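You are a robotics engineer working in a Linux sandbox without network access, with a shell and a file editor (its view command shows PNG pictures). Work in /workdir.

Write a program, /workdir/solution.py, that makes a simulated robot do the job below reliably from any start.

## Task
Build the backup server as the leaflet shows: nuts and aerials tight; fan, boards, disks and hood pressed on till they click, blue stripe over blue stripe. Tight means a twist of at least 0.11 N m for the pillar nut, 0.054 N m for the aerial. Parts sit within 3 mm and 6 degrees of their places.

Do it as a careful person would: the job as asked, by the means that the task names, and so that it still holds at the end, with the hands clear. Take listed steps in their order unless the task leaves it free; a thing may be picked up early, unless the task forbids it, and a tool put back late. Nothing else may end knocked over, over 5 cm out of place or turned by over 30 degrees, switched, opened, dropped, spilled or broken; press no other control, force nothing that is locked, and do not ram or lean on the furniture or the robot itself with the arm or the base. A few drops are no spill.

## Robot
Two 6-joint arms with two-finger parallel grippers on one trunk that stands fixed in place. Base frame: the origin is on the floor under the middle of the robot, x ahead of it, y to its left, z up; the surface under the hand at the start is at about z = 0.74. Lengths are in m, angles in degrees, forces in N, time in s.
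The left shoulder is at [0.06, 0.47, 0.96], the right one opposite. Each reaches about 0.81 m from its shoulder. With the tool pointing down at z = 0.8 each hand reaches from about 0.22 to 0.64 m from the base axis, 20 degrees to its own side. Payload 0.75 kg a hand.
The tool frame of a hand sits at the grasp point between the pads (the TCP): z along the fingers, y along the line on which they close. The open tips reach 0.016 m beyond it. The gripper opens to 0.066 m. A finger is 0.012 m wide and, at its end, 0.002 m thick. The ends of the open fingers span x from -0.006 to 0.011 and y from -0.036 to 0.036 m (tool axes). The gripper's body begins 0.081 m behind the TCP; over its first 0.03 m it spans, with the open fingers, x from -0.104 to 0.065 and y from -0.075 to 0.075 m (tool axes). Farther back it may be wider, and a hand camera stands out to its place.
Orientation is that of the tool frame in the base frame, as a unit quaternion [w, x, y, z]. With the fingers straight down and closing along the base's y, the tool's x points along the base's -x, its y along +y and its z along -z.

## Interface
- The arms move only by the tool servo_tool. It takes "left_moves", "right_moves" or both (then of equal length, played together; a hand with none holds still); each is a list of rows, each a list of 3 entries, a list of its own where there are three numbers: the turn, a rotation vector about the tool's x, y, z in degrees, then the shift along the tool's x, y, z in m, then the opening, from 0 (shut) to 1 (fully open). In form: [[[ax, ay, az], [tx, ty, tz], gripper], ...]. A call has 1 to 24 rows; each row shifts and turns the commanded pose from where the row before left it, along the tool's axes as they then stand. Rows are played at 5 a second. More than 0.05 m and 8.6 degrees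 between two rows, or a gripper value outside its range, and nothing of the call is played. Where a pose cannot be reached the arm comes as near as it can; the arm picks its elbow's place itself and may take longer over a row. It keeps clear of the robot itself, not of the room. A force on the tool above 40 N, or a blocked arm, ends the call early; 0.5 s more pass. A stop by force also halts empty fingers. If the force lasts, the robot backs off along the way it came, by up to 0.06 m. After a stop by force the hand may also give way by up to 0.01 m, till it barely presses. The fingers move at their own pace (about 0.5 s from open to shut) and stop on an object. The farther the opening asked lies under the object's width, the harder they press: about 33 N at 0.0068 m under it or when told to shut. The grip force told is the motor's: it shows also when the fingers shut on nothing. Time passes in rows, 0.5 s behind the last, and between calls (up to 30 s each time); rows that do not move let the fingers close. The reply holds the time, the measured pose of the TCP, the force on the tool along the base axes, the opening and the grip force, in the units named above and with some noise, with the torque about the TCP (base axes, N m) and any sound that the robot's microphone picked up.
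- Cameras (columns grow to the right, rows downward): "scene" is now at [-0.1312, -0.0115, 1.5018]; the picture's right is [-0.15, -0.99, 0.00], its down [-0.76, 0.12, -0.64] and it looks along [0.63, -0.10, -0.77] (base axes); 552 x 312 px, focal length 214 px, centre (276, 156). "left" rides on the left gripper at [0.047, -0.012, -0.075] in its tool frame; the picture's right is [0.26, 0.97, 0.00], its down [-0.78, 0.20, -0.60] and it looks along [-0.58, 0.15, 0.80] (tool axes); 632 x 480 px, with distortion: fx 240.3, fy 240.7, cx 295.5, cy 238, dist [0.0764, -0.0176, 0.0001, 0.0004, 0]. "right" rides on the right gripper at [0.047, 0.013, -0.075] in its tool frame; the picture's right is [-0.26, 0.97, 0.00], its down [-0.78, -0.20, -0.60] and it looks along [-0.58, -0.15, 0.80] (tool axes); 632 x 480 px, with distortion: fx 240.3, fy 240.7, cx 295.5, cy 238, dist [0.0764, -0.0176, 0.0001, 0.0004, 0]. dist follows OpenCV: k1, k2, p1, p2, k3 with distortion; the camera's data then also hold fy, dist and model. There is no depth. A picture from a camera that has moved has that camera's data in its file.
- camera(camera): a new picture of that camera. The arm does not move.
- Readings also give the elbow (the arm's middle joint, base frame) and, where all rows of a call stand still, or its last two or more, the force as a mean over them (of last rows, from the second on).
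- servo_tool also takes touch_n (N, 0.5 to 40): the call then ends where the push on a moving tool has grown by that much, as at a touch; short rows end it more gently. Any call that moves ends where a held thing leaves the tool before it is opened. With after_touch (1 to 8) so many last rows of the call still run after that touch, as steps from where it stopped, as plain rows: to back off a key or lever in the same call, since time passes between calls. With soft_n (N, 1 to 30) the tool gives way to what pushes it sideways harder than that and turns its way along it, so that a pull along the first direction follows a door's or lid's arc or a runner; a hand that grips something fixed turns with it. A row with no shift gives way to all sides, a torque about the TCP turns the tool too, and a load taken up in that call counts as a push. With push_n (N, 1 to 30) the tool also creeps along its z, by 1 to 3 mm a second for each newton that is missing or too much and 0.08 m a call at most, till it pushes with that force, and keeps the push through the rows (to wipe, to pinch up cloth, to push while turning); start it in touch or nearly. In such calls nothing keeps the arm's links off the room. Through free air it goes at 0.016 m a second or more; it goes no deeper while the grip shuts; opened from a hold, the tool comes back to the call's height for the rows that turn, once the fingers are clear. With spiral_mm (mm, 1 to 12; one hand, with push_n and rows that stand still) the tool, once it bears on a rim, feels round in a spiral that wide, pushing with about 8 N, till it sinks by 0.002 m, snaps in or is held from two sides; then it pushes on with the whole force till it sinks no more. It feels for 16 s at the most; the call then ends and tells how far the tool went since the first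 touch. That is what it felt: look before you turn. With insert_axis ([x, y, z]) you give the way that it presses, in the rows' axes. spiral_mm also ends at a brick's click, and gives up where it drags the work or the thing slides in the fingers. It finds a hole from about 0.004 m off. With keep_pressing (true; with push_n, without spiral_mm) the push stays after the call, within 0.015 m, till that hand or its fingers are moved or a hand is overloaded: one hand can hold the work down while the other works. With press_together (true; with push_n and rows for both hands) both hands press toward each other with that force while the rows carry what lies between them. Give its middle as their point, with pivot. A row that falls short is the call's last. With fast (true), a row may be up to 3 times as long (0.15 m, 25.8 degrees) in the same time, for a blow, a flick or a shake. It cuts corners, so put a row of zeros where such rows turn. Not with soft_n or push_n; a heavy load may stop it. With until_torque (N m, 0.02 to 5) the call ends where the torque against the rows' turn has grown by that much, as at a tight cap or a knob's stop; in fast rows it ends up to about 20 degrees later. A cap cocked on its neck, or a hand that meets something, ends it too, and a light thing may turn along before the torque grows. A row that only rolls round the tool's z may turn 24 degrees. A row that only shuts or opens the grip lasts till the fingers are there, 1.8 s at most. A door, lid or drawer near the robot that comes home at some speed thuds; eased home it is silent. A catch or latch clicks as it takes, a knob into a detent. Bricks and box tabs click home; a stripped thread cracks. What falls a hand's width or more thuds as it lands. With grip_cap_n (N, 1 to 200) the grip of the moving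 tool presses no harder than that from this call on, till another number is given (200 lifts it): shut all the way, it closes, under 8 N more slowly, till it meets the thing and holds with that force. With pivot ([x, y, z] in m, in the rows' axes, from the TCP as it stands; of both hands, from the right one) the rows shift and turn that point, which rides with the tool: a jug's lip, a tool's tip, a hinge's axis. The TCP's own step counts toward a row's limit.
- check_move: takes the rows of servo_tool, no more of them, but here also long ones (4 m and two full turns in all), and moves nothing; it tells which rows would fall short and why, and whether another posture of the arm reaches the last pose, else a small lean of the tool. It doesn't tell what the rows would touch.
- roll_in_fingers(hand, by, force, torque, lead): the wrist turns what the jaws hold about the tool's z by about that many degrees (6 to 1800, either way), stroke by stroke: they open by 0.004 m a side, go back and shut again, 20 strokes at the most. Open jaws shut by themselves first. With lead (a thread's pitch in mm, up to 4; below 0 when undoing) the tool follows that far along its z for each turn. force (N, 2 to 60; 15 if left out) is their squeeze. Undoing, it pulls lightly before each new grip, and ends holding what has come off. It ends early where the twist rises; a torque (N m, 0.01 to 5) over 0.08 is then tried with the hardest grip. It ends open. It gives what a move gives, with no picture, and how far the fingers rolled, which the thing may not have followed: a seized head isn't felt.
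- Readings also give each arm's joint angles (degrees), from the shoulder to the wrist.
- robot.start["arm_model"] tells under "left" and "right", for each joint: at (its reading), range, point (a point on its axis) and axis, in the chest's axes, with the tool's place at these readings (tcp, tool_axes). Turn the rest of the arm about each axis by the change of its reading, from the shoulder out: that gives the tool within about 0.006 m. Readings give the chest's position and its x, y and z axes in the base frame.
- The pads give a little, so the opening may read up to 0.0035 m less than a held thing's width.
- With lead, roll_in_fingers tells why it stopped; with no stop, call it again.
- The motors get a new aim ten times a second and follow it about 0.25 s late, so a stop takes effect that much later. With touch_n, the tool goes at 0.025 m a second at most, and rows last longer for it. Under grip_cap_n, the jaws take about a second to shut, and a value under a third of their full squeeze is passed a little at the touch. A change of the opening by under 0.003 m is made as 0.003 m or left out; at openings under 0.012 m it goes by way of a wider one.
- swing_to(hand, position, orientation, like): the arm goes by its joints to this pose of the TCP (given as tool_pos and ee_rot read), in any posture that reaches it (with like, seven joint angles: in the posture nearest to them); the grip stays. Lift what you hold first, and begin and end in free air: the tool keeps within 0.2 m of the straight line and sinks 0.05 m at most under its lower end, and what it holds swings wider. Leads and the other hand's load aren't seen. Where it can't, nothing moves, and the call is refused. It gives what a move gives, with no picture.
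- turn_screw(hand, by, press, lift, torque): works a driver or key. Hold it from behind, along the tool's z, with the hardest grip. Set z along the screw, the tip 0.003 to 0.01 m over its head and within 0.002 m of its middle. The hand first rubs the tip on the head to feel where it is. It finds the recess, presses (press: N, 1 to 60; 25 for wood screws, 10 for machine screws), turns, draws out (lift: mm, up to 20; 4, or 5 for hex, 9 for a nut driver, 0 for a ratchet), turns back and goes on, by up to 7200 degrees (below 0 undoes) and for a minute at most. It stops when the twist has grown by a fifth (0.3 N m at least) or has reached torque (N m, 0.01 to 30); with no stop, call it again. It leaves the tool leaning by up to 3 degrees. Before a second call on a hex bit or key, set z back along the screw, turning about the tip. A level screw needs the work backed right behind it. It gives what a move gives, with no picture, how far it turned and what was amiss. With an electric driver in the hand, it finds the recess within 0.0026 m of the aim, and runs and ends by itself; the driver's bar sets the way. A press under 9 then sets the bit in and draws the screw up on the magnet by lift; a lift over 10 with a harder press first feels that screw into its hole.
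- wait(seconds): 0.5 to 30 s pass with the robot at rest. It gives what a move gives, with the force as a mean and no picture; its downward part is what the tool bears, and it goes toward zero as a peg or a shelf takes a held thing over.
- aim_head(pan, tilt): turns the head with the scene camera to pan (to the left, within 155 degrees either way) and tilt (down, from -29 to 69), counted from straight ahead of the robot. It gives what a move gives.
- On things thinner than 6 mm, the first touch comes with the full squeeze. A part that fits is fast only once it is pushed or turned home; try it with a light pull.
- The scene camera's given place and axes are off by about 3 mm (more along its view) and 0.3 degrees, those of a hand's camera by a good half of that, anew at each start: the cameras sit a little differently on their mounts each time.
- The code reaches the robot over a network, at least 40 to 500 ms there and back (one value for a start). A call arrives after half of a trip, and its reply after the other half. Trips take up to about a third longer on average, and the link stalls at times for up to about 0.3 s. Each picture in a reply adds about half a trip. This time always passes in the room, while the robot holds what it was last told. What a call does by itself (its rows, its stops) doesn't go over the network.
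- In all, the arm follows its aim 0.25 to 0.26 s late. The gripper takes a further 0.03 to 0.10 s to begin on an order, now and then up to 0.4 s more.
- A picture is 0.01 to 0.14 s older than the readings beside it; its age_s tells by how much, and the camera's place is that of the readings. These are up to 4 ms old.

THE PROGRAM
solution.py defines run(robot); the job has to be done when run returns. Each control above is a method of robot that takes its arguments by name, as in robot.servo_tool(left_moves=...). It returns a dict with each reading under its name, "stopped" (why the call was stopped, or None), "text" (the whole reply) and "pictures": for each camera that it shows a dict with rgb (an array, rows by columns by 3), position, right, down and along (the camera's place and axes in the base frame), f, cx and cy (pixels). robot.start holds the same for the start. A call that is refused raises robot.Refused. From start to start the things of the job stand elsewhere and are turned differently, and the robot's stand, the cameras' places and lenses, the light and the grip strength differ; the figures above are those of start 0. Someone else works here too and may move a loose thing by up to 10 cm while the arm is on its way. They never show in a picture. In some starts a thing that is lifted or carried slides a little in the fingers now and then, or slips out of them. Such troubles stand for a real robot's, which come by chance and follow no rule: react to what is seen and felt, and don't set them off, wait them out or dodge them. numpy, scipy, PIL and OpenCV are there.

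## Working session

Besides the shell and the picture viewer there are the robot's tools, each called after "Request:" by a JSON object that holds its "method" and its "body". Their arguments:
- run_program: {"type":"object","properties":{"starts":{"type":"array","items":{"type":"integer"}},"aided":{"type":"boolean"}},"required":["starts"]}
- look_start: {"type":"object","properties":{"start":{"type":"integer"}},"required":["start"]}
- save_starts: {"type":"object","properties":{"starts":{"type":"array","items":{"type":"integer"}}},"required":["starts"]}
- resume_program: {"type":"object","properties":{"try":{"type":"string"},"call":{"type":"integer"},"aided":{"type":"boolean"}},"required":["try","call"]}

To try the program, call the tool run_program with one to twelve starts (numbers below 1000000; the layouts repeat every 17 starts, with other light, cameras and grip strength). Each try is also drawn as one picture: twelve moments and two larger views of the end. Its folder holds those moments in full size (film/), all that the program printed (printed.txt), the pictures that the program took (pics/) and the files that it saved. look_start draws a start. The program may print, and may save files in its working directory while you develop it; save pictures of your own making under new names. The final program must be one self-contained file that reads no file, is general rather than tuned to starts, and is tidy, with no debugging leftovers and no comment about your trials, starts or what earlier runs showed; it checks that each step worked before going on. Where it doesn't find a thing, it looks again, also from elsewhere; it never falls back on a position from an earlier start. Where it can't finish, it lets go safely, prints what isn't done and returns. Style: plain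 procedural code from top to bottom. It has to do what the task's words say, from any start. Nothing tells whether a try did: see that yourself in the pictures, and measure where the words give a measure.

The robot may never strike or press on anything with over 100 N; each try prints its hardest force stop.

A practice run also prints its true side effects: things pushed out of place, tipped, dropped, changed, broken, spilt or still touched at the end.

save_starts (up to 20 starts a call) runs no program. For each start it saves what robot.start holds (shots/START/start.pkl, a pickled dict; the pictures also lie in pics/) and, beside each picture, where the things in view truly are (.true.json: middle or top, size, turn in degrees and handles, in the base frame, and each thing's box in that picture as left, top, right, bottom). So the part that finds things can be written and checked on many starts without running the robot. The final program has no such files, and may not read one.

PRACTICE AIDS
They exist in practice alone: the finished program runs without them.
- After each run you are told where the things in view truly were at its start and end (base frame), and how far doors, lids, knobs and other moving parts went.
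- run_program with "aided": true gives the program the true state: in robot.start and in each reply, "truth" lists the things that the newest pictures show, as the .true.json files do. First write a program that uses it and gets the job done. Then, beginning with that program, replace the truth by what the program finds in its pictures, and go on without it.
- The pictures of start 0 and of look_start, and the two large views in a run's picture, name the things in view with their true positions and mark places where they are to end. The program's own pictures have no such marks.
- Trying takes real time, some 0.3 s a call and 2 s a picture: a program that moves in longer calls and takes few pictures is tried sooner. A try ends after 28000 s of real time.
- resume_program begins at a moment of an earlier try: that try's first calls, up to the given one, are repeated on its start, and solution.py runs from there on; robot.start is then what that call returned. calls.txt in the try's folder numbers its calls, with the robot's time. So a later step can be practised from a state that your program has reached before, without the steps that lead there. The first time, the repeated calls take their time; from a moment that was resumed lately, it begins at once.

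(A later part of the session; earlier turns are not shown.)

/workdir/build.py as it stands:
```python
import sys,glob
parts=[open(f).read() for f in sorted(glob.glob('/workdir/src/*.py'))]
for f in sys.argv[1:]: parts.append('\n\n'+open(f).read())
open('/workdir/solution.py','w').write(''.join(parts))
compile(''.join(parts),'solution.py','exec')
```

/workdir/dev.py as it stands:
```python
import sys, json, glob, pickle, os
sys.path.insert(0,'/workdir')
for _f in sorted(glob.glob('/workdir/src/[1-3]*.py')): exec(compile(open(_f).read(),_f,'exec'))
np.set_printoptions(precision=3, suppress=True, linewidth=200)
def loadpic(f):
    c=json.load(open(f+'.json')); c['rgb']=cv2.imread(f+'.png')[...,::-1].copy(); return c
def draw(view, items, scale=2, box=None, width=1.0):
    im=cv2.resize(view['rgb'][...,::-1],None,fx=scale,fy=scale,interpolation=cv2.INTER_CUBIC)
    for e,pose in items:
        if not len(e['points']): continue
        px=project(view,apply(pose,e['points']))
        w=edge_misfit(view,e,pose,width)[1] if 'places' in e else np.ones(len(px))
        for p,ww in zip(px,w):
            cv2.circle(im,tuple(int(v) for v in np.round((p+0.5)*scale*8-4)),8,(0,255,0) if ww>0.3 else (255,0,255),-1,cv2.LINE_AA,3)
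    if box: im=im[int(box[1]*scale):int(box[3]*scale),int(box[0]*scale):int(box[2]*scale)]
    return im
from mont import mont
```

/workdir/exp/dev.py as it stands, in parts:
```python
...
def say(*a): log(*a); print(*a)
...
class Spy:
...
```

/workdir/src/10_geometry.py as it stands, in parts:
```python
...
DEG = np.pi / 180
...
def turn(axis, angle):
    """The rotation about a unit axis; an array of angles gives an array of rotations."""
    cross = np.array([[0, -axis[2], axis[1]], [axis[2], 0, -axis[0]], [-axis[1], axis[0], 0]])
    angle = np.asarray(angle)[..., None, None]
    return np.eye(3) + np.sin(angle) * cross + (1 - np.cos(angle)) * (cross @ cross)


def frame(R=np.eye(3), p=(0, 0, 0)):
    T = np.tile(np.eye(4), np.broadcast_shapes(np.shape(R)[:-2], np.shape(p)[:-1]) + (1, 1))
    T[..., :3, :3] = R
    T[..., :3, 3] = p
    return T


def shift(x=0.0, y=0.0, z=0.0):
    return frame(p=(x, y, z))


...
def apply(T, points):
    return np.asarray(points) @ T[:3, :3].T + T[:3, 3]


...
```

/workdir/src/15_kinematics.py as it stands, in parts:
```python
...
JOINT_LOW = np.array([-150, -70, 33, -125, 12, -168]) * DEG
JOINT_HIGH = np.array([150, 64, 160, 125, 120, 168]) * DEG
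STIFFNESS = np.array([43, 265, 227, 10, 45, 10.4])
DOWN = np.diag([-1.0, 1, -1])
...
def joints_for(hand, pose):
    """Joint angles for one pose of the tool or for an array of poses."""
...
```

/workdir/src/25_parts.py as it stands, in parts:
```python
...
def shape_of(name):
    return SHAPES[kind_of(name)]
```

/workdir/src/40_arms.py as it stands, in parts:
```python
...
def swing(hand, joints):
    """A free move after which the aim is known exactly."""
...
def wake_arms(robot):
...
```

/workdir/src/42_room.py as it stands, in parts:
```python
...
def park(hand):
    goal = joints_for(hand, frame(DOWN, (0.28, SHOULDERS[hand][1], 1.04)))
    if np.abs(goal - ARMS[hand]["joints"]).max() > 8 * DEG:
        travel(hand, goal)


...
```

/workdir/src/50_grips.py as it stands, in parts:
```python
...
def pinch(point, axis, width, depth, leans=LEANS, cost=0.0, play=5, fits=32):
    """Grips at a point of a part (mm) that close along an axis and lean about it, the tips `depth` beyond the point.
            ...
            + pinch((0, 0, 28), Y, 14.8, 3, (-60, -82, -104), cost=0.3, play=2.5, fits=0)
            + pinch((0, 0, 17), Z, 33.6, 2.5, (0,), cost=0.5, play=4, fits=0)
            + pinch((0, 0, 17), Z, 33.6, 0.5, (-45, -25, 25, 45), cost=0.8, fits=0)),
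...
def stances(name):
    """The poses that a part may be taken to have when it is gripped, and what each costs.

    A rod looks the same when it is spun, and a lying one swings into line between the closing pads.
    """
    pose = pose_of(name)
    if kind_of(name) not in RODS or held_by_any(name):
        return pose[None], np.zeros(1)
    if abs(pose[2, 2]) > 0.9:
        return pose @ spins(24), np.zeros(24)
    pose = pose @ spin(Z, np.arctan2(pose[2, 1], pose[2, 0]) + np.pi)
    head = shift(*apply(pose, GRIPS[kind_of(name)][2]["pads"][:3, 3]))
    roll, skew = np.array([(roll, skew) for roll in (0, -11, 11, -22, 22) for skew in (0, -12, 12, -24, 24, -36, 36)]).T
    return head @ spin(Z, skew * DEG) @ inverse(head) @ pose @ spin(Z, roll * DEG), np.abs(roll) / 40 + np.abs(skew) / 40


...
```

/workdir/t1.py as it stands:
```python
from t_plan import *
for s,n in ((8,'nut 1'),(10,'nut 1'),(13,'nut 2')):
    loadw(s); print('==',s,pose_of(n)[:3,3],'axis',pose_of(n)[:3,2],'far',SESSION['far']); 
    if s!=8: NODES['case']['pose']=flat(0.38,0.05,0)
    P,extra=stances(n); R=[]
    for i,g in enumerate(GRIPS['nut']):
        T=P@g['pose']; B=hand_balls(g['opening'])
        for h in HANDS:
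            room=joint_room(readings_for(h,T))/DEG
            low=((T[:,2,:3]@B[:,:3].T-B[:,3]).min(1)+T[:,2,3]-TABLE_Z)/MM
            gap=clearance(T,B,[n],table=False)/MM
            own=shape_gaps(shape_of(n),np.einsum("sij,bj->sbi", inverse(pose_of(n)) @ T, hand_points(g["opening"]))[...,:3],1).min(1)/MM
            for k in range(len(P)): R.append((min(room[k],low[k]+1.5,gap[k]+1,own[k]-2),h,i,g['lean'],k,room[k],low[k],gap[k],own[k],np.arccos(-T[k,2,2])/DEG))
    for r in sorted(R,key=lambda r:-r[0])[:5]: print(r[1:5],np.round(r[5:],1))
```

View /workdir/v/a.png

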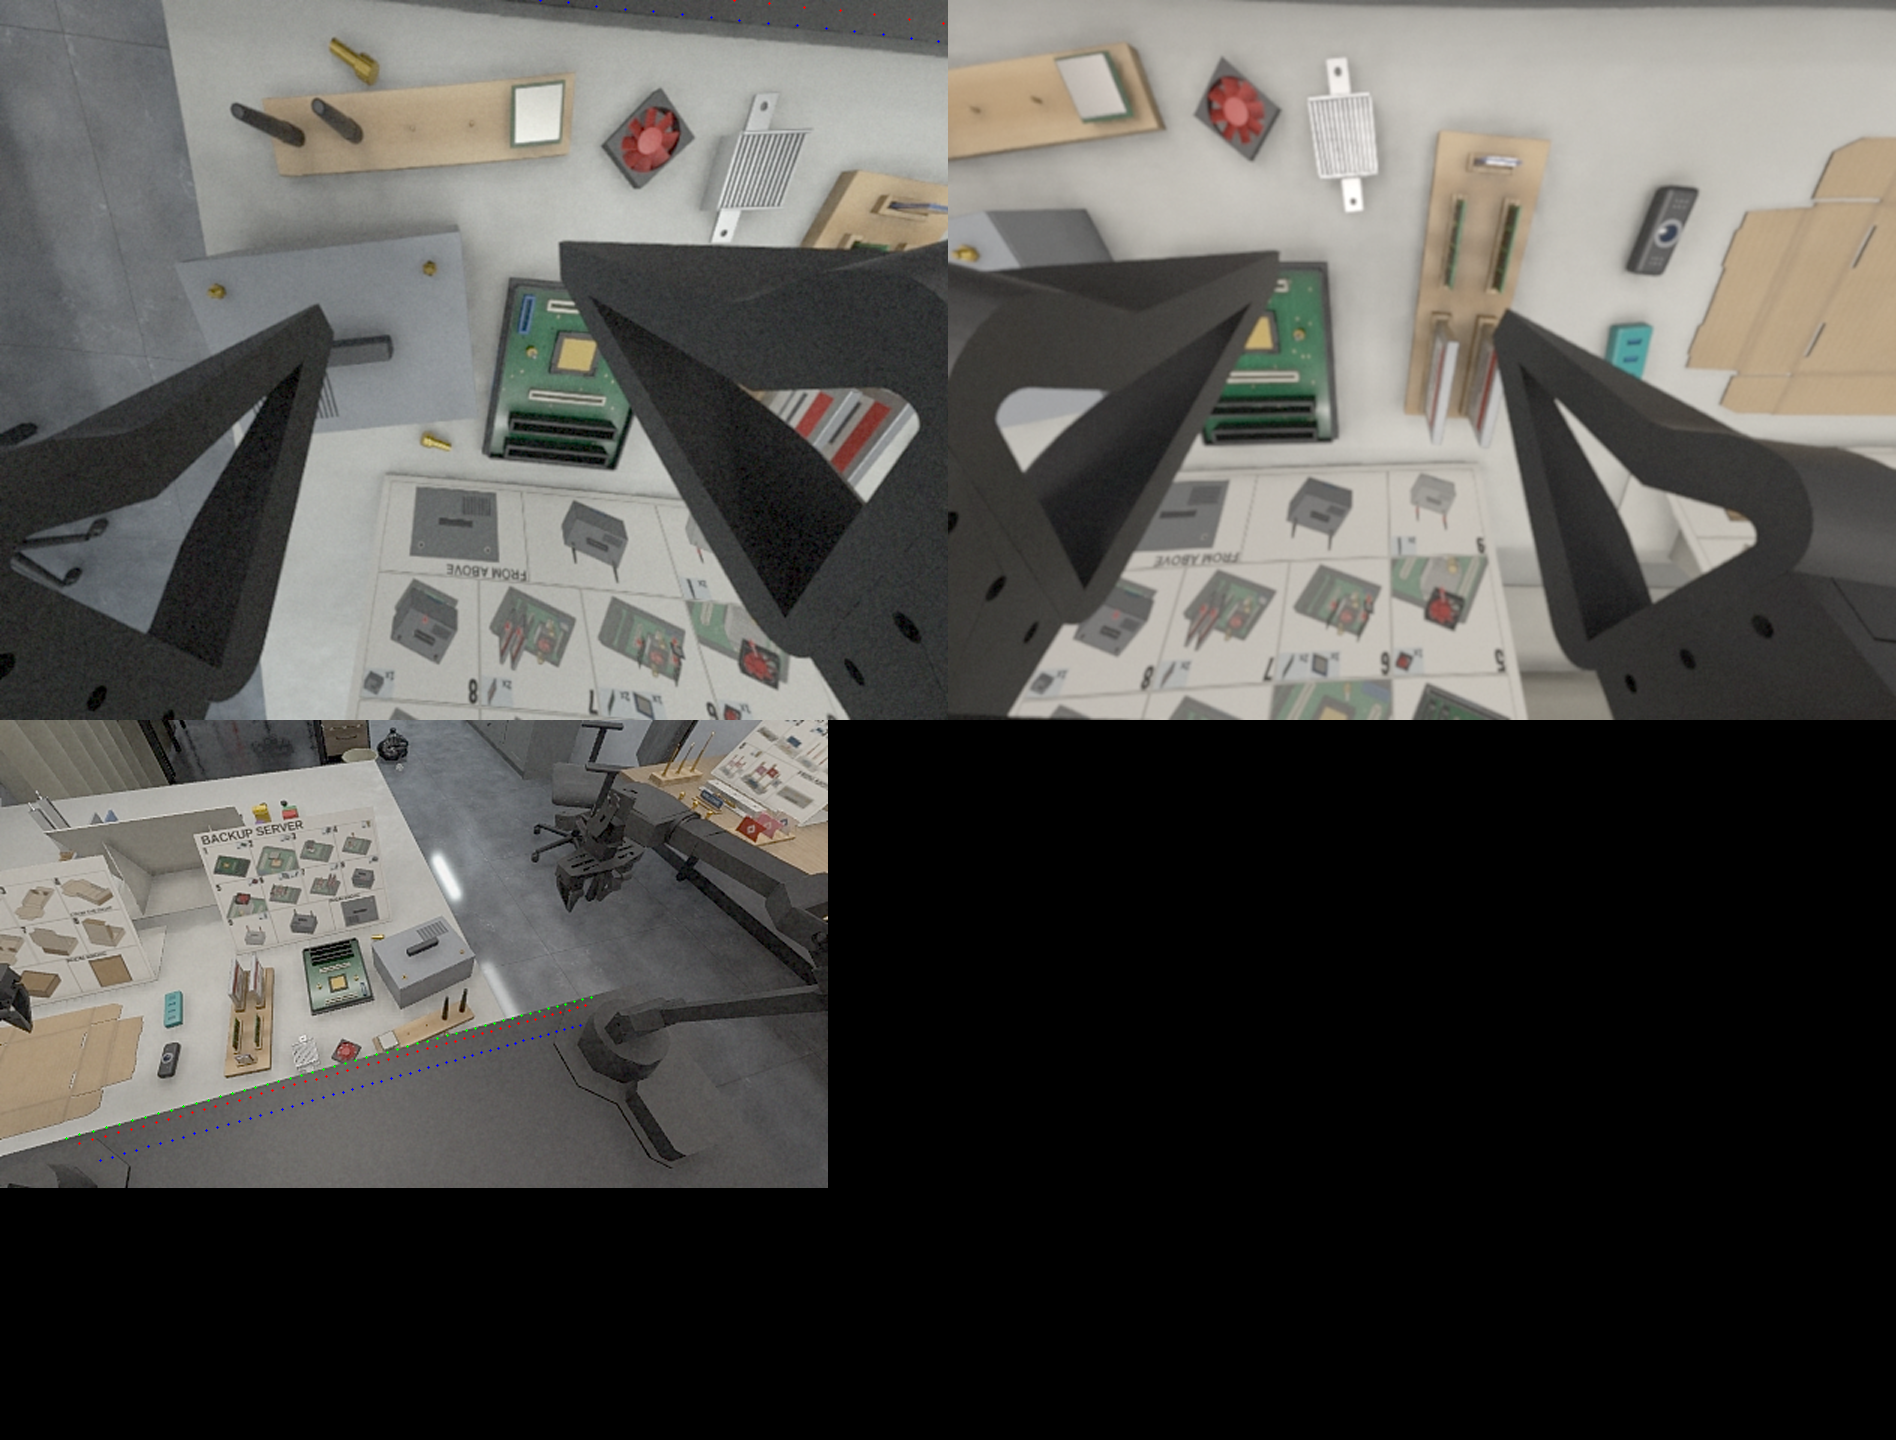

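```bash
cd /workdir && python3 - <<'EOF'
p='/workdir/src/50_grips.py'; s=open(p).read()
s=s.replace('''            + pinch((0, 0, 17), Z, 33.6, 2.5''','''            + pinch((0, 0, 14), Y, 9, 3, (-67, -82, -97), cost=0.3, play=4, fits=0)
            + pinch((0, 0, 12), Y, 9, 1, (-37, -52, -112, -127), cost=0.6, play=8, fits=0)
            + pinch((0, 0, 17), Z, 33.6, 2.5''')
a=s.index('    head = shift(*apply'); b=s.index('    roll, skew')
s=s[:a]+'    head = shift(*apply(pose, 0.65 * shape_of(name)["high"] * Z))\n'+s[b:]
open(p,'w').write(s)
p='/workdir/src/15_kinematics.py'; s=open(p).read()
s=s.replace("[150, 64, 160,","[150, 68, 160,")
open(p,'w').write(s)
EOF
python3 t1.py
cat > exp/e_deck.py <<'EOF'
def run(robot):
    wake_arms(Spy(robot)); park('left')
    for yaw in (0,90,180,-60):
        T0=frame(turn(Z,yaw*DEG)@DOWN,(0.27,-0.2,0.95)); swing('right',joints_for('right',T0))
        for z in (0.76,0.78):
            rows=[[[0,0,0],[0,0,0.95-z],0.4]]+[[[0,0,0],(T0[:3,:3].T@(-0.005*X)).tolist(),0.4]]*22
            r=robot.check_move(right_moves=rows); say(yaw,z,r['text'][:330])
EOF
python3 build.py exp/dev.py exp/e_deck.py
```

```text
== 8 [ 0.388 -0.074  0.744] axis [-0.536 -0.834  0.133] far 0.6480000000000005
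('right', 23, -82, 5) [17.5  4.8  0.9  4.   0.4]
('right', 53, -25, 32) [19.   2.4  2.7  3.8  8.2]
('right', 54, 25, 25) [20.7  2.4  4.4  3.7  8.2]
('right', 53, -25, 30) [18.7  2.4  1.2  3.6  8.2]
('right', 52, -25, 32) [18.6  2.4  1.9  3.6  8.2]
== 10 [ 0.205 -0.224  0.744] axis [0.418 0.893 0.168] far 0.5670000000000004
('right', 4, -44, 24) [24.6 -2.2 -1.4  1.7 40.9]
('right', 2, -38, 24) [21.1 -2.4 -2.5  1.7 46. ]
('left', 20, -44, 24) [-2.2 -3.7 -3.4  6.  40.9]
('right', 20, -44, 24) [24.7 -3.7 -3.4  6.  40.9]
('left', 4, -44, 24) [-2.5 -2.2 -1.4  1.7 40.9]
== 13 [0.627 0.046 0.747] axis [ 0.859 -0.503  0.096] far 0.6690000000000005
('left', 46, -127, 9) [ 1.7  1.3  2.9  4.2 43.7]
('left', 46, -127, 1) [ 1.4  3.9 17.   4.1 42.5]
('left', 46, -127, 0) [ 1.3  3.9  3.8  5.6 42.5]
('left', 47, -127, 9) [ 1.1  1.2 23.   3.8 43.7]
('left', 47, -127, 7) [ 1.   1.2 20.4  5.7 43.7]
```

Request:
{"method": "run_program", "body": {"starts": [10]}}

```text
start 10: the program ran to its end; ended at 16 s after 15 calls; force stops 0; side effects: none; picture: runs/020_start10/film.png
truly, at the start (base frame, m): server case middle [0.449, 0.006, 0.757], turned 0.0 degrees; processor middle [0.233, -0.073, 0.764], turned -80.0 degrees; heat sink middle [0.255, 0.1, 0.753], turned 95.0 degrees; pillar nut middle [0.54, -0.119, 0.747], turned 69.0 degrees; cooling fan middle [0.24, 0.018, 0.746], turned 142.0 degrees; memory module middle [0.336, 0.235, 0.769], turned -95.0 degrees; memory module middle [0.333, 0.191, 0.769], turned -95.0 degrees; wireless card middle [0.271, 0.218, 0.77], turned -95.0 degrees; hard disk middle [0.453, 0.226, 0.789], turned -95.0 degrees; hard disk middle [0.449, 0.182, 0.789], turned -95.0 degrees; server hood middle [0.404, -0.201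, 0.792], turned 102.0 degrees; aerial middle [0.255, -0.208, 0.796], turned -80.0 degrees; aerial middle [0.263, -0.252, 0.796], turned -80.0 degrees; slotted holder middle [0.384, 0.209, 0.754], turned -95.0 degrees; peg holder middle [0.247, -0.159, 0.751], turned -80.0 degrees; webcam middle [0.325, 0.375, 0.749], turned -6.0 degrees
truly, at the end (base frame, m): server case middle [0.449, 0.006, 0.757], turned 0.0 degrees; processor middle [0.233, -0.073, 0.764], turned -80.0 degrees; heat sink middle [0.255, 0.1, 0.753], turned 95.0 degrees; pillar nut middle [0.21, -0.209, 0.747], turned 170.0 degrees; cooling fan middle [0.24, 0.018, 0.746], turned 142.0 degrees; memory module middle [0.336, 0.235, 0.769], turned -95.0 degrees; memory module middle [0.333, 0.191, 0.769], turned -95.0 degrees; wireless card middle [0.271, 0.218, 0.77], turned -95.0 degrees; hard disk middle [0.453, 0.226, 0.789], turned -95.0 degrees; hard disk middle [0.449, 0.182, 0.789], turned -95.0 degrees; server hood middle [0.404, -0.201, 0.792], turned 102.0 degrees; aerial middle [0.255, -0.208, 0.796], turned -80.0 degrees; aerial middle [0.263, -0.252, 0.796], turned -80.0 degrees; peg holder middle [0.247, -0.159, 0.751], turned -80.0 degrees; brown pizza box left front ear middle [0.278, 0.531, 0.741], turned to -0.0 degrees (shut 90.0, open 0.0); webcam middle [0.325, 0.375, 0.749], turned -6.0 degrees
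truly, parts that move: brown pizza box left front ear turns from 90 (shut) to 0 (open) degrees: -0 at the start, -0 to -0 on the way, -0 at the end
0 0.76 right hand would fall short: row 9, 10, 11, 12, 13, 14, 15, 16, 17, 18, 19, 20, 21, 22, 23 (row 9: the arm would meet the robot's body; short by 0.007 m and 0.0 degrees; no clear posture reaches the last pose from here)
0 0.78 right hand would fall short: row 15, 16, 17, 18, 19, 20, 21, 22, 23 (row 15: the arm would meet the robot's body; short by 0.006 m and 0.0 degrees; no clear posture reaches the last pose from here)
90 0.76 right hand would fall short: row 5, 6, 7, 8, 9, 10, 11, 12, 13, 14, 15, 16, 17, 18, 19, 20, 21, 22, 23 (row 5: the arm would meet the robot's body; short by 0.003 m and 0.0 degrees; no clear posture reaches the last pose from here)
90 0.78 right hand would fall short: row 8, 9, 10, 11, 12, 13, 14, 15, 16, 17, 18, 19, 20, 21, 22, 23 (row 8: the arm would meet the robot's body; short by 0.003 m and 0.0 degrees; no clear posture reaches the last pose from here)
180 0.76 right hand would fall short: row 15, 16, 17, 18, 19, 20, 21, 22, 23 (row 15: the arm would meet the robot's body; short by 0.004 m and 0.0 degrees; no clear posture reaches the last pose from here)
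180 0.78 right hand would fall short: row 15, 16, 17, 18, 19, 20, 21, 22, 23 (row 15: the arm would meet the robot's body; short by 0.004 m and 0.0 degrees; no clear posture reaches the last pose from here)
-60 0.76 right hand would fall short: row 6, 7, 8, 9, 10, 11, 12, 13, 14, 15, 16, 17, 18, 19, 20, 21, 22, 23 (row 6: the arm would meet the robot's body; short by 0.006 m and 0.0 degrees; no clear posture reaches the last pose from here)
-60 0.78 right hand would fall short: row 7, 8, 9, 10, 11, 12, 13, 14, 15, 16, 17, 18, 19, 20, 21, 22, 23 (row 7: the arm would meet the robot's body; short by 0.003 m and 0.0 degrees; no clear posture reaches the last pose from here)
```

```bash
cd /workdir; ls; wc -l src/*.py exp/*.py; cat build.py full.py
```

```text
allplan.sh
an1.py
an2.py
ba0.py
base_explore.py
build.py
c_case.py
c_case2.py
c_models.py
c_nut.py
c_nut2.py
c_nut3.py
c_parts.py
c_pts.py
c_pts2.py
calib.py
casefits.pkl
dev.py
exp
fing0.py
fing1.py
fitsag.py
full.py
kerr.py
kin.py
lay.py
models_p.py
mont.py
pics
plot.py
runs
shots
solution.py
src
start0
sv.py
t1.py
t2.py
t_plan.py
t_search.py
truth_tab.py
v
   80 src/10_geometry.py
   49 src/15_kinematics.py
  119 src/20_shapes.py
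  115 src/25_parts.py
  230 src/30_vision.py
  132 src/35_world.py
  127 src/40_arms.py
  119 src/42_room.py
   59 src/45_looking.py
  266 src/47_search.py
  185 src/50_grips.py
   79 src/55_case.py
   46 src/60_handling.py
   45 exp/dev.py
   12 exp/e_body.py
   16 exp/e_case.py
    7 exp/e_deck.py
   27 exp/t_ctl.py
   18 exp/t_ctl2.py
   22 exp/t_ctl3.py
   15 exp/t_drag.py
   22 exp/t_survey.py
 1790 total
import sys,glob
parts=[open(f).read() for f in sorted(glob.glob('/workdir/src/*.py'))]
for f in sys.argv[1:]: parts.append('\n\n'+open(f).read())
open('/workdir/solution.py','w').write(''.join(parts))
compile(''.join(parts),'solution.py','exec')
from dev import *
for _f in sorted(glob.glob('/workdir/src/[4-9]*.py')): exec(compile(open(_f).read(),_f,'exec'))
from plot import panel
```

```bash
cd /workdir; cat src/10_geometry.py src/15_kinematics.py src/20_shapes.py src/25_parts.py
```

```text
import numpy as np
import cv2
from scipy.spatial import ConvexHull
from scipy.spatial.transform import Rotation

MM = 0.001
DEG = np.pi / 180
TABLE_Z = 0.74
HANDS = ("left", "right")
X, Y, Z = np.eye(3)


# ---------------------------------------------------------------- frames

def turn(axis, angle):
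    """The rotation about a unit axis; an array of angles gives an array of rotations."""
    cross = np.array([[0, -axis[2], axis[1]], [axis[2], 0, -axis[0]], [-axis[1], axis[0], 0]])
    angle = np.asarray(angle)[..., None, None]
    return np.eye(3) + np.sin(angle) * cross + (1 - np.cos(angle)) * (cross @ cross)


def frame(R=np.eye(3), p=(0, 0, 0)):
    T = np.tile(np.eye(4), np.broadcast_shapes(np.shape(R)[:-2], np.shape(p)[:-1]) + (1, 1))
    T[..., :3, :3] = R
    T[..., :3, 3] = p
    return T


def shift(x=0.0, y=0.0, z=0.0):
    return frame(p=(x, y, z))


def spin(axis, angle):
    return frame(turn(axis, angle))


def flat(x, y, yaw, z=TABLE_Z):
    return frame(turn(Z, yaw), (x, y, z))


def above(pose, height):
    return shift(z=height) @ pose


def inverse(T):
    return frame(T[:3, :3].T, -T[:3, :3].T @ T[:3, 3])


def apply(T, points):
    return np.asarray(points) @ T[:3, :3].T + T[:3, 3]


def from_twist(v):
    return frame(Rotation.from_rotvec(v[..., 3:]).as_matrix(), v[..., :3])


def to_twist(T):
    return np.r_[T[:3, 3], Rotation.from_matrix(T[:3, :3]).as_rotvec()]


def adjoint(T):
    """Takes a twist in the frame T to the same twist in T's parent frame."""
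    R = T[:3, :3]
    return np.block([[R, np.cross(T[:3, 3], R.T).T], [np.zeros((3, 3)), R]])


def heading(T):
    return np.arctan2(T[1, 0], T[0, 0])


def wrap(angle):
    return (angle + np.pi) % (2 * np.pi) - np.pi


def norm(v):
    return np.linalg.norm(v, axis=-1)


def unit(v):
    return v / np.maximum(norm(v), 1e-12)[..., None]


# ---------------------------------------------------------------- the arm's build

SHOULDERS = {"left": np.array([0.06, 0.47, 0.96]), "right": np.array([0.06, -0.47, 0.96])}
JOINT_SIGNS = {"left": np.array([-1, 1, 1, -1, 1, -1]), "right": np.ones(6)}
JOINT_AXES = (Z, Y, Y, Z, Y, Z)
LINKS = ((0, 0, 0), (0, 0, 0), (0.0595, 0, 0.3), (0, 0, 0.3), (0, 0, 0), (0, 0, 0))
UPPER_ARM, ELBOW_OFFSET, FOREARM, HAND_LENGTH = np.hypot(0.0595, 0.3), np.arctan2(0.0595, 0.3), 0.3, 0.1998
JOINT_LOW = np.array([-150, -70, 33, -125, 12, -168]) * DEG
JOINT_HIGH = np.array([150, 68, 160, 125, 120, 168]) * DEG
STIFFNESS = np.array([43, 265, 227, 10, 45, 10.4])
DOWN = np.diag([-1.0, 1, -1])


def joint_frames(hand, joints):
    frames = [frame(p=SHOULDERS[hand])]
    for axis, link, angle in zip(JOINT_AXES, LINKS, joints):
        frames.append(frames[-1] @ frame(turn(axis, angle), link))
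    return frames[1:]


def tool_pose(hand, joints):
    return joint_frames(hand, joints)[-1] @ shift(z=HAND_LENGTH)


def jacobian(hand, joints):
    """Shift and turn of the TCP (base axes) for a turn of each joint."""
    frames = joint_frames(hand, joints)
    tcp = apply(frames[-1], HAND_LENGTH * Z)
    axes = np.array([T[:3, :3] @ axis for T, axis in zip(frames, JOINT_AXES)])
    return np.r_[np.cross(axes, tcp - [T[:3, 3] for T in frames]).T, axes.T]


def joints_for(hand, pose):
    """Joint angles for one pose of the tool or for an array of poses."""
    wrist = pose[..., :3, 3] - HAND_LENGTH * pose[..., :3, 2] - SHOULDERS[hand]
    bend = np.arccos(np.clip((norm(wrist) ** 2 - UPPER_ARM ** 2 - FOREARM ** 2) / (2 * UPPER_ARM * FOREARM), -1, 1))
    upper = (np.arctan2(norm(wrist[..., :2]), wrist[..., 2])
             - np.arctan2(FOREARM * np.sin(bend), UPPER_ARM + FOREARM * np.cos(bend)))
    waist = np.arctan2(wrist[..., 1], wrist[..., 0])
    rest = np.swapaxes(turn(Z, waist) @ turn(Y, upper + bend), -1, -2) @ pose[..., :3, :3]
    return np.stack([waist, upper - ELBOW_OFFSET, bend + ELBOW_OFFSET, np.arctan2(rest[..., 1, 2], rest[..., 0, 2]),
                     np.arccos(np.clip(rest[..., 2, 2], -1, 1)), np.arctan2(rest[..., 2, 1], -rest[..., 2, 0])], -1)


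def joint_room(joints):
    """How far the joint nearest to a limit is from it; below zero, the posture is out of reach."""
    return np.minimum(joints - JOINT_LOW, JOINT_HIGH - joints).min(-1)


# ---------------------------------------------------------------- solids

# Colour of a face that looks up, colour of one that looks sideways, and how far its brightness may stray.
LOOKS = {
    "table": ((175, 177, 170), (175, 177, 170), 25),
    "black": ((52, 52, 52), (20, 20, 20), 8),
    "board": ((38, 92, 58), (25, 70, 38), 8),
    "dark": ((22, 22, 22), (15, 15, 15), 5),
    "gold": ((195, 160, 70), (195, 160, 70), 10),
    "white": ((195, 193, 175), (75, 78, 62), 10),
    "blue": ((45, 72, 125), (18, 38, 68), 5),
    "red": ((150, 42, 42), (105, 25, 25), 10),
    "wood": ((180, 142, 98), (110, 80, 48), 10),
    "hood": ((122, 130, 143), (58, 58, 60), 10),
    "grey": ((78, 78, 78), (26, 26, 26), 8),
    "brass": ((165, 130, 35), (135, 105, 20), 30),
    "steel": ((190, 190, 190), (115, 115, 112), 60),
    "label": ((135, 130, 118), (135, 130, 118), 20),
    "fins": ((60, 60, 60), (105, 105, 102), 50),
    "chip": ((45, 42, 40), (45, 38, 30), 10),
    "green": ((50, 125, 70), (35, 75, 35), 12),
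    "finger": ((22, 22, 22), (22, 22, 22), 10),
}


def block(x, y, half_x, half_y, z0, z1, look, seen=1.0):
    """A box, in mm. `seen` is the share of its edges to look for; with 0 it only hides what lies behind it."""
    return [dict(middle=np.array([x, y, (z0 + z1) / 2]) * MM, half=np.array([half_x, half_y, (z1 - z0) / 2]) * MM,
                 look=look, seen=seen, taper=None)]


def rod(x, y, radius, z0, z1, look, seen=1.0, taper=1.0):
    return [dict(block(x, y, radius, radius, z0, z1, look, seen)[0], taper=taper)]


def fence(x, y, half_x, half_y, wall, z0, z1, look):
    """Four walls round a rectangle with these outer measures."""
    return [solid for s in (-1, 1) for solid in
            block(x + s * (half_x - wall / 2), y, wall / 2, half_y, z0, z1, look)
            + block(x, y + s * (half_y - wall / 2), half_x - wall, wall / 2, z0, z1, look)]


def circle(count):
    angles = np.arange(count) * 2 * np.pi / count
    return np.c_[np.cos(angles), np.sin(angles), np.zeros(count)]


def solid_corners(solid):
    if "corners" in solid:
        return solid["corners"]
    if solid["taper"] is None:
        corners = np.array([[x, y, z] for x in (-1, 1) for y in (-1, 1) for z in (-1, 1)])
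    else:
        corners = np.r_[circle(14) - Z, circle(14) * solid["taper"] + Z]
    return solid["middle"] + corners * solid["half"]


def solid_edges(solid):
    """Points along the edges of a solid, and the step from each to the next."""
    if not solid["seen"]:
        return np.zeros((0, 3)), np.zeros((0, 3))
    half, points, steps = solid["half"], [], []
    if solid["taper"] is None:
        for a, b, c in ((0, 1, 2), (1, 2, 0), (2, 0, 1)):
            count = int(2 * half[a] / (1.5 * MM))
            along = np.outer((np.arange(count) + 0.5) * 2 / max(count, 1) - 1, np.eye(3)[a])
            for side in (np.eye(3)[b] * i + np.eye(3)[c] * j for i in (-1, 1) for j in (-1, 1)):
                points.append(along + side)
                steps.append(np.tile(np.eye(3)[a] * 2 / max(count, 1), (count, 1)))
    else:
        ring = circle(max(12, int(2 * np.pi * half[0] / (1.5 * MM))))
        for size, end in ((1.0, -Z), (solid["taper"], Z)):
            points.append(ring * size + end)
            steps.append(np.cross(Z, ring) * size * 2 * np.pi / len(ring))
    return solid["middle"] + np.vstack(points) * half, np.vstack(steps) * half


def rod_outline(solid, eye):
    """Points along the two outlines of a rod, as seen from `eye`."""
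    middle, half = solid["middle"], solid["half"]
    count = int(2 * half[2] / (1.5 * MM))
    apart = (eye - middle) / half
    slope, mean = (solid["taper"] - 1) / 2, (solid["taper"] + 1) / 2
    cosine = (mean + slope * apart[2]) / max(norm(apart[:2]), 1e-9)
    if count == 0 or abs(cosine) > 0.9:
        return np.zeros((0, 3)), np.zeros((0, 3))
    height = np.tile((np.arange(count) + 0.5) * 2 / count - 1, 2)[:, None]
    angle = np.arctan2(apart[1], apart[0]) + np.repeat([-1, 1], count) * np.arccos(cosine)
    out = np.c_[np.cos(angle), np.sin(angle), np.zeros(2 * count)]
    return middle + (out * (mean + slope * height) + Z * height) * half, (out * slope + Z) * half * 2 / count


def make_shape(solids):
    planes = [np.unique(ConvexHull(solid_corners(s)).equations.round(7), axis=0) for s in solids]
    edges = [solid_edges(s) for s in solids]
    corners = np.vstack([solid_corners(s) for s in solids])
    return dict(solids=solids, planes=np.vstack(planes), first=np.cumsum([0] + [len(p) for p in planes])[:-1],
                points=np.vstack([e[0] for e in edges]), steps=np.vstack([e[1] for e in edges]),
                owner=np.concatenate([np.full(len(e[0]), i) for i, e in enumerate(edges)]),
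                looks=np.array([np.hstack(LOOKS[s["look"]]) for s in solids], float),
                seen=np.array([s["seen"] for s in solids], float), low=corners.min(0), high=corners.max(0))


def hull(corners, look):
    """A convex solid round these corners (mm) that only hides things."""
    return [dict(corners=np.array(corners, float) * MM, look=look, seen=0, taper=None)]


def finger_shape(side):
    """A finger in the tool's axes, with its pad in the plane y = 0."""
    wedge = [(9, -0.3, 17.3), (-2.4, -0.3, 17.3), (9, 1.5, 17.3), (25.5, 1, -42), (21, 30, -45),
             (-24, 5, -45), (-22, 30, -45), (-15, -0.3, -56)]
    base = [(x, y, z) for y in (3.5, 26) for x, z in ((23, -40.5), (28.5, -45), (29.5, -51), (23, -72), (-25, -72), (-25, -45))]
    return make_shape([s for part in (wedge, base) for s in hull(np.array(part) * (1, side, 1), "finger")])


FINGERS = {side: finger_shape(side) for side in (-1, 1)}


# ---------------------------------------------------------------- the parts, in mm, from the middle of their underside

SIDES = (-1, 1)


def case_solids():
    solids = block(0, 0, 98.5, 73.5, 0, 7.3, "black") + fence(0, 0, 94.65, 69.65, 2.05, 7.3, 19, "black")
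    solids += block(0, 0, 92.6, 67.6, 6, 9.8, "board", 0) + block(0, -73.5, 30, 0.2, 2.9, 7.3, "blue")
    solids += block(-33, 0, 22.3, 22.3, 9.8, 14.3, "black") + block(-33, 0, 15.2, 15.2, 14.2, 14.4, "gold")
    for i in SIDES:
        for j in SIDES:
            solids += block(-33 + i * 20.8, j * 16.3, 1.5, 6, 14.4, 17.3, "black", 0)
            solids += block(-33 + i * 16.3, j * 20.8, 6, 1.5, 14.4, 17.3, "black", 0)
        solids += rod(-33, i * 44, 4.3, 9.8, 20, "brass", 0) + rod(-33, i * 44, 2, 20, 32, "steel")
    solids += fence(-68.05, -55.1, 17.8, 4.75, 2.45, 9.8, 17, "blue")
    for memory, disk in ((-79.1, 45.1), (13.1, 77.1)):
        solids += fence(memory, 0, 4.78, 37.75, 2.45, 9.8, 17, "white") + fence(disk, 0, 7.9, 53.2, 2.65, 9.8, 27, "black")
    return solids


def hood_solids():
    solids = block(0, 0, 98.5, 73.5, 0, 86, "hood") + block(0, 0, 39.4, 7, 86, 103.7, "grey")
    for i in SIDES:
        solids += rod(i * 75.2, 52, 5.3, 86, 87, "brass") + rod(i * 75.2, 52, 2.85, 87, 94.3, "brass")
    for x in np.linspace(-81.6, -16.55, 16):
        solids += block(x, -38.45, 1.1, 20.75, 86, 86.05, "grey", 0.25)
    return solids


def sink_solids():
    solids = block(0, 0, 23.1, 23.6, 0, 22, "fins")
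    for x in np.linspace(-22.3, 22.3, 13):
        solids += block(x, 0, 0.8, 23.6, 22, 22.3, "steel", 0.15)
    for j in SIDES:
        solids += block(0, j * 24.6, 23, 0.75, 22.3, 25.9, "steel") + block(0, j * 37.6, 7.65, 14, 3.6, 3.9, "steel")
        solids += rod(0, j * 44, 3, 3.9, 3.95, "grey")
    return solids


def card_holder_solids():
    solids = block(0, 0, 45, 132.5, 0, 14, "wood") + fence(0, -112.8, 20, 6.6, 3.7, 14, 21, "wood")
    for i in SIDES:
        solids += fence(i * 22.1, -49.6, 6.65, 39.9, 3.7, 14, 21, "wood") + fence(i * 22.1, 68, 9.55, 55.2, 3.7, 14, 28, "wood")
    return solids


def peg_holder_solids():
    return (block(0, 0, 115, 25, 0, 14, "wood") + block(-87, 0, 12, 12, 14, 22, "wood", 0)
            + [s for x in (-39.5, 5.5, 50.5, 95.5) for s in rod(x, 0, 1.7, 14, 22, "wood", 0)])


def memory_solids():
    return block(0, 0, 0.75, 35, 0, 30, "green") + [s for y in (-25.6, -8.55, 8.55, 25.6)
                                                    for s in block(0, y, 2, 6.35, 9, 27.4, "chip")]


SHAPES = {kind: make_shape(solids) for kind, solids in {
    "case": case_solids(),
    "hood": hood_solids(),
    "heat sink": sink_solids(),
    "card holder": card_holder_solids(),
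    "peg holder": peg_holder_solids(),
    "memory": memory_solids(),
    "processor": block(0, 0, 19, 19, 0, 1.6, "board") + block(0, 0, 16, 16, 1.6, 5, "steel"),
    "fan": block(0, 0, 23, 23, 0, 12, "grey") + rod(0, 0, 20.9, 12, 12.05, "red", 0.5),
    "nut": rod(0, 0, 4.5, 0.2, 22.5, "brass") + rod(0, 0, 7.4, 22.5, 33.6, "brass"),
    "wireless card": block(0, 0, 15, 0.75, 0, 32, "blue") + block(0, 0, 11, 2, 9, 28, "label"),
    "disk": block(0, 0, 5, 50, 0, 70, "steel") + block(0, 0, 5.05, 40.3, 52.3, 64.1, "red", 0.5),
    "aerial": rod(0, 0, 7, 0, 21, "black") + rod(0, 0, 6, 21, 85, "black", taper=0.72),
}.items()}


def at(x, y, z):
    return shift(x * MM, y * MM, z * MM)


# Where the holders keep their parts, and where the leaflet puts each part: (on what, where).
STORES = {
    "processor": ("peg holder", at(-87, 0, 22)),
    "aerial 1": ("peg holder", at(50.5, 0, 14)),
    "aerial 2": ("peg holder", at(95.5, 0, 14)),
    "wireless card": ("card holder", at(0, -112.8, 14)),
    "memory 1": ("card holder", at(-22.1, -49.6, 14)),
    "memory 2": ("card holder", at(22.1, -49.6, 14)),
    "disk 1": ("card holder", at(-22.1, 68, 14)),
    "disk 2": ("card holder", at(22.1, 68, 14)),
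}
SEATS = {
    "processor": ("case", at(-33, 0, 14.4)),
    "heat sink": ("case", at(-33, 0, 19.4)),
    "nut 1": ("case", at(-33, -44, 23.3)),
    "nut 2": ("case", at(-33, 44, 23.3)),
    "fan": ("heat sink", at(0, 0, 22.3)),
    "wireless card": ("case", at(-68.05, -55.1, 9.8)),
    "memory 1": ("case", at(-79.1, 0, 9.8)),
    "memory 2": ("case", at(13.1, 0, 9.8)),
    "disk 1": ("case", at(45.1, 0, 9.8)),
    "disk 2": ("case", at(77.1, 0, 9.8)),
    "hood": ("case", at(0, 0, 7.3)),
    "aerial 1": ("hood", at(-75.2, 52, 87)),
    "aerial 2": ("hood", at(75.2, 52, 87)),
}
RODS = ("nut", "aerial")
HOLDERS = ("card holder", "peg holder")
THINGS = ("case",) + HOLDERS + tuple(SEATS)


def kind_of(name):
    return name.rstrip(" 12")


def shape_of(name):
    return SHAPES[kind_of(name)]
```

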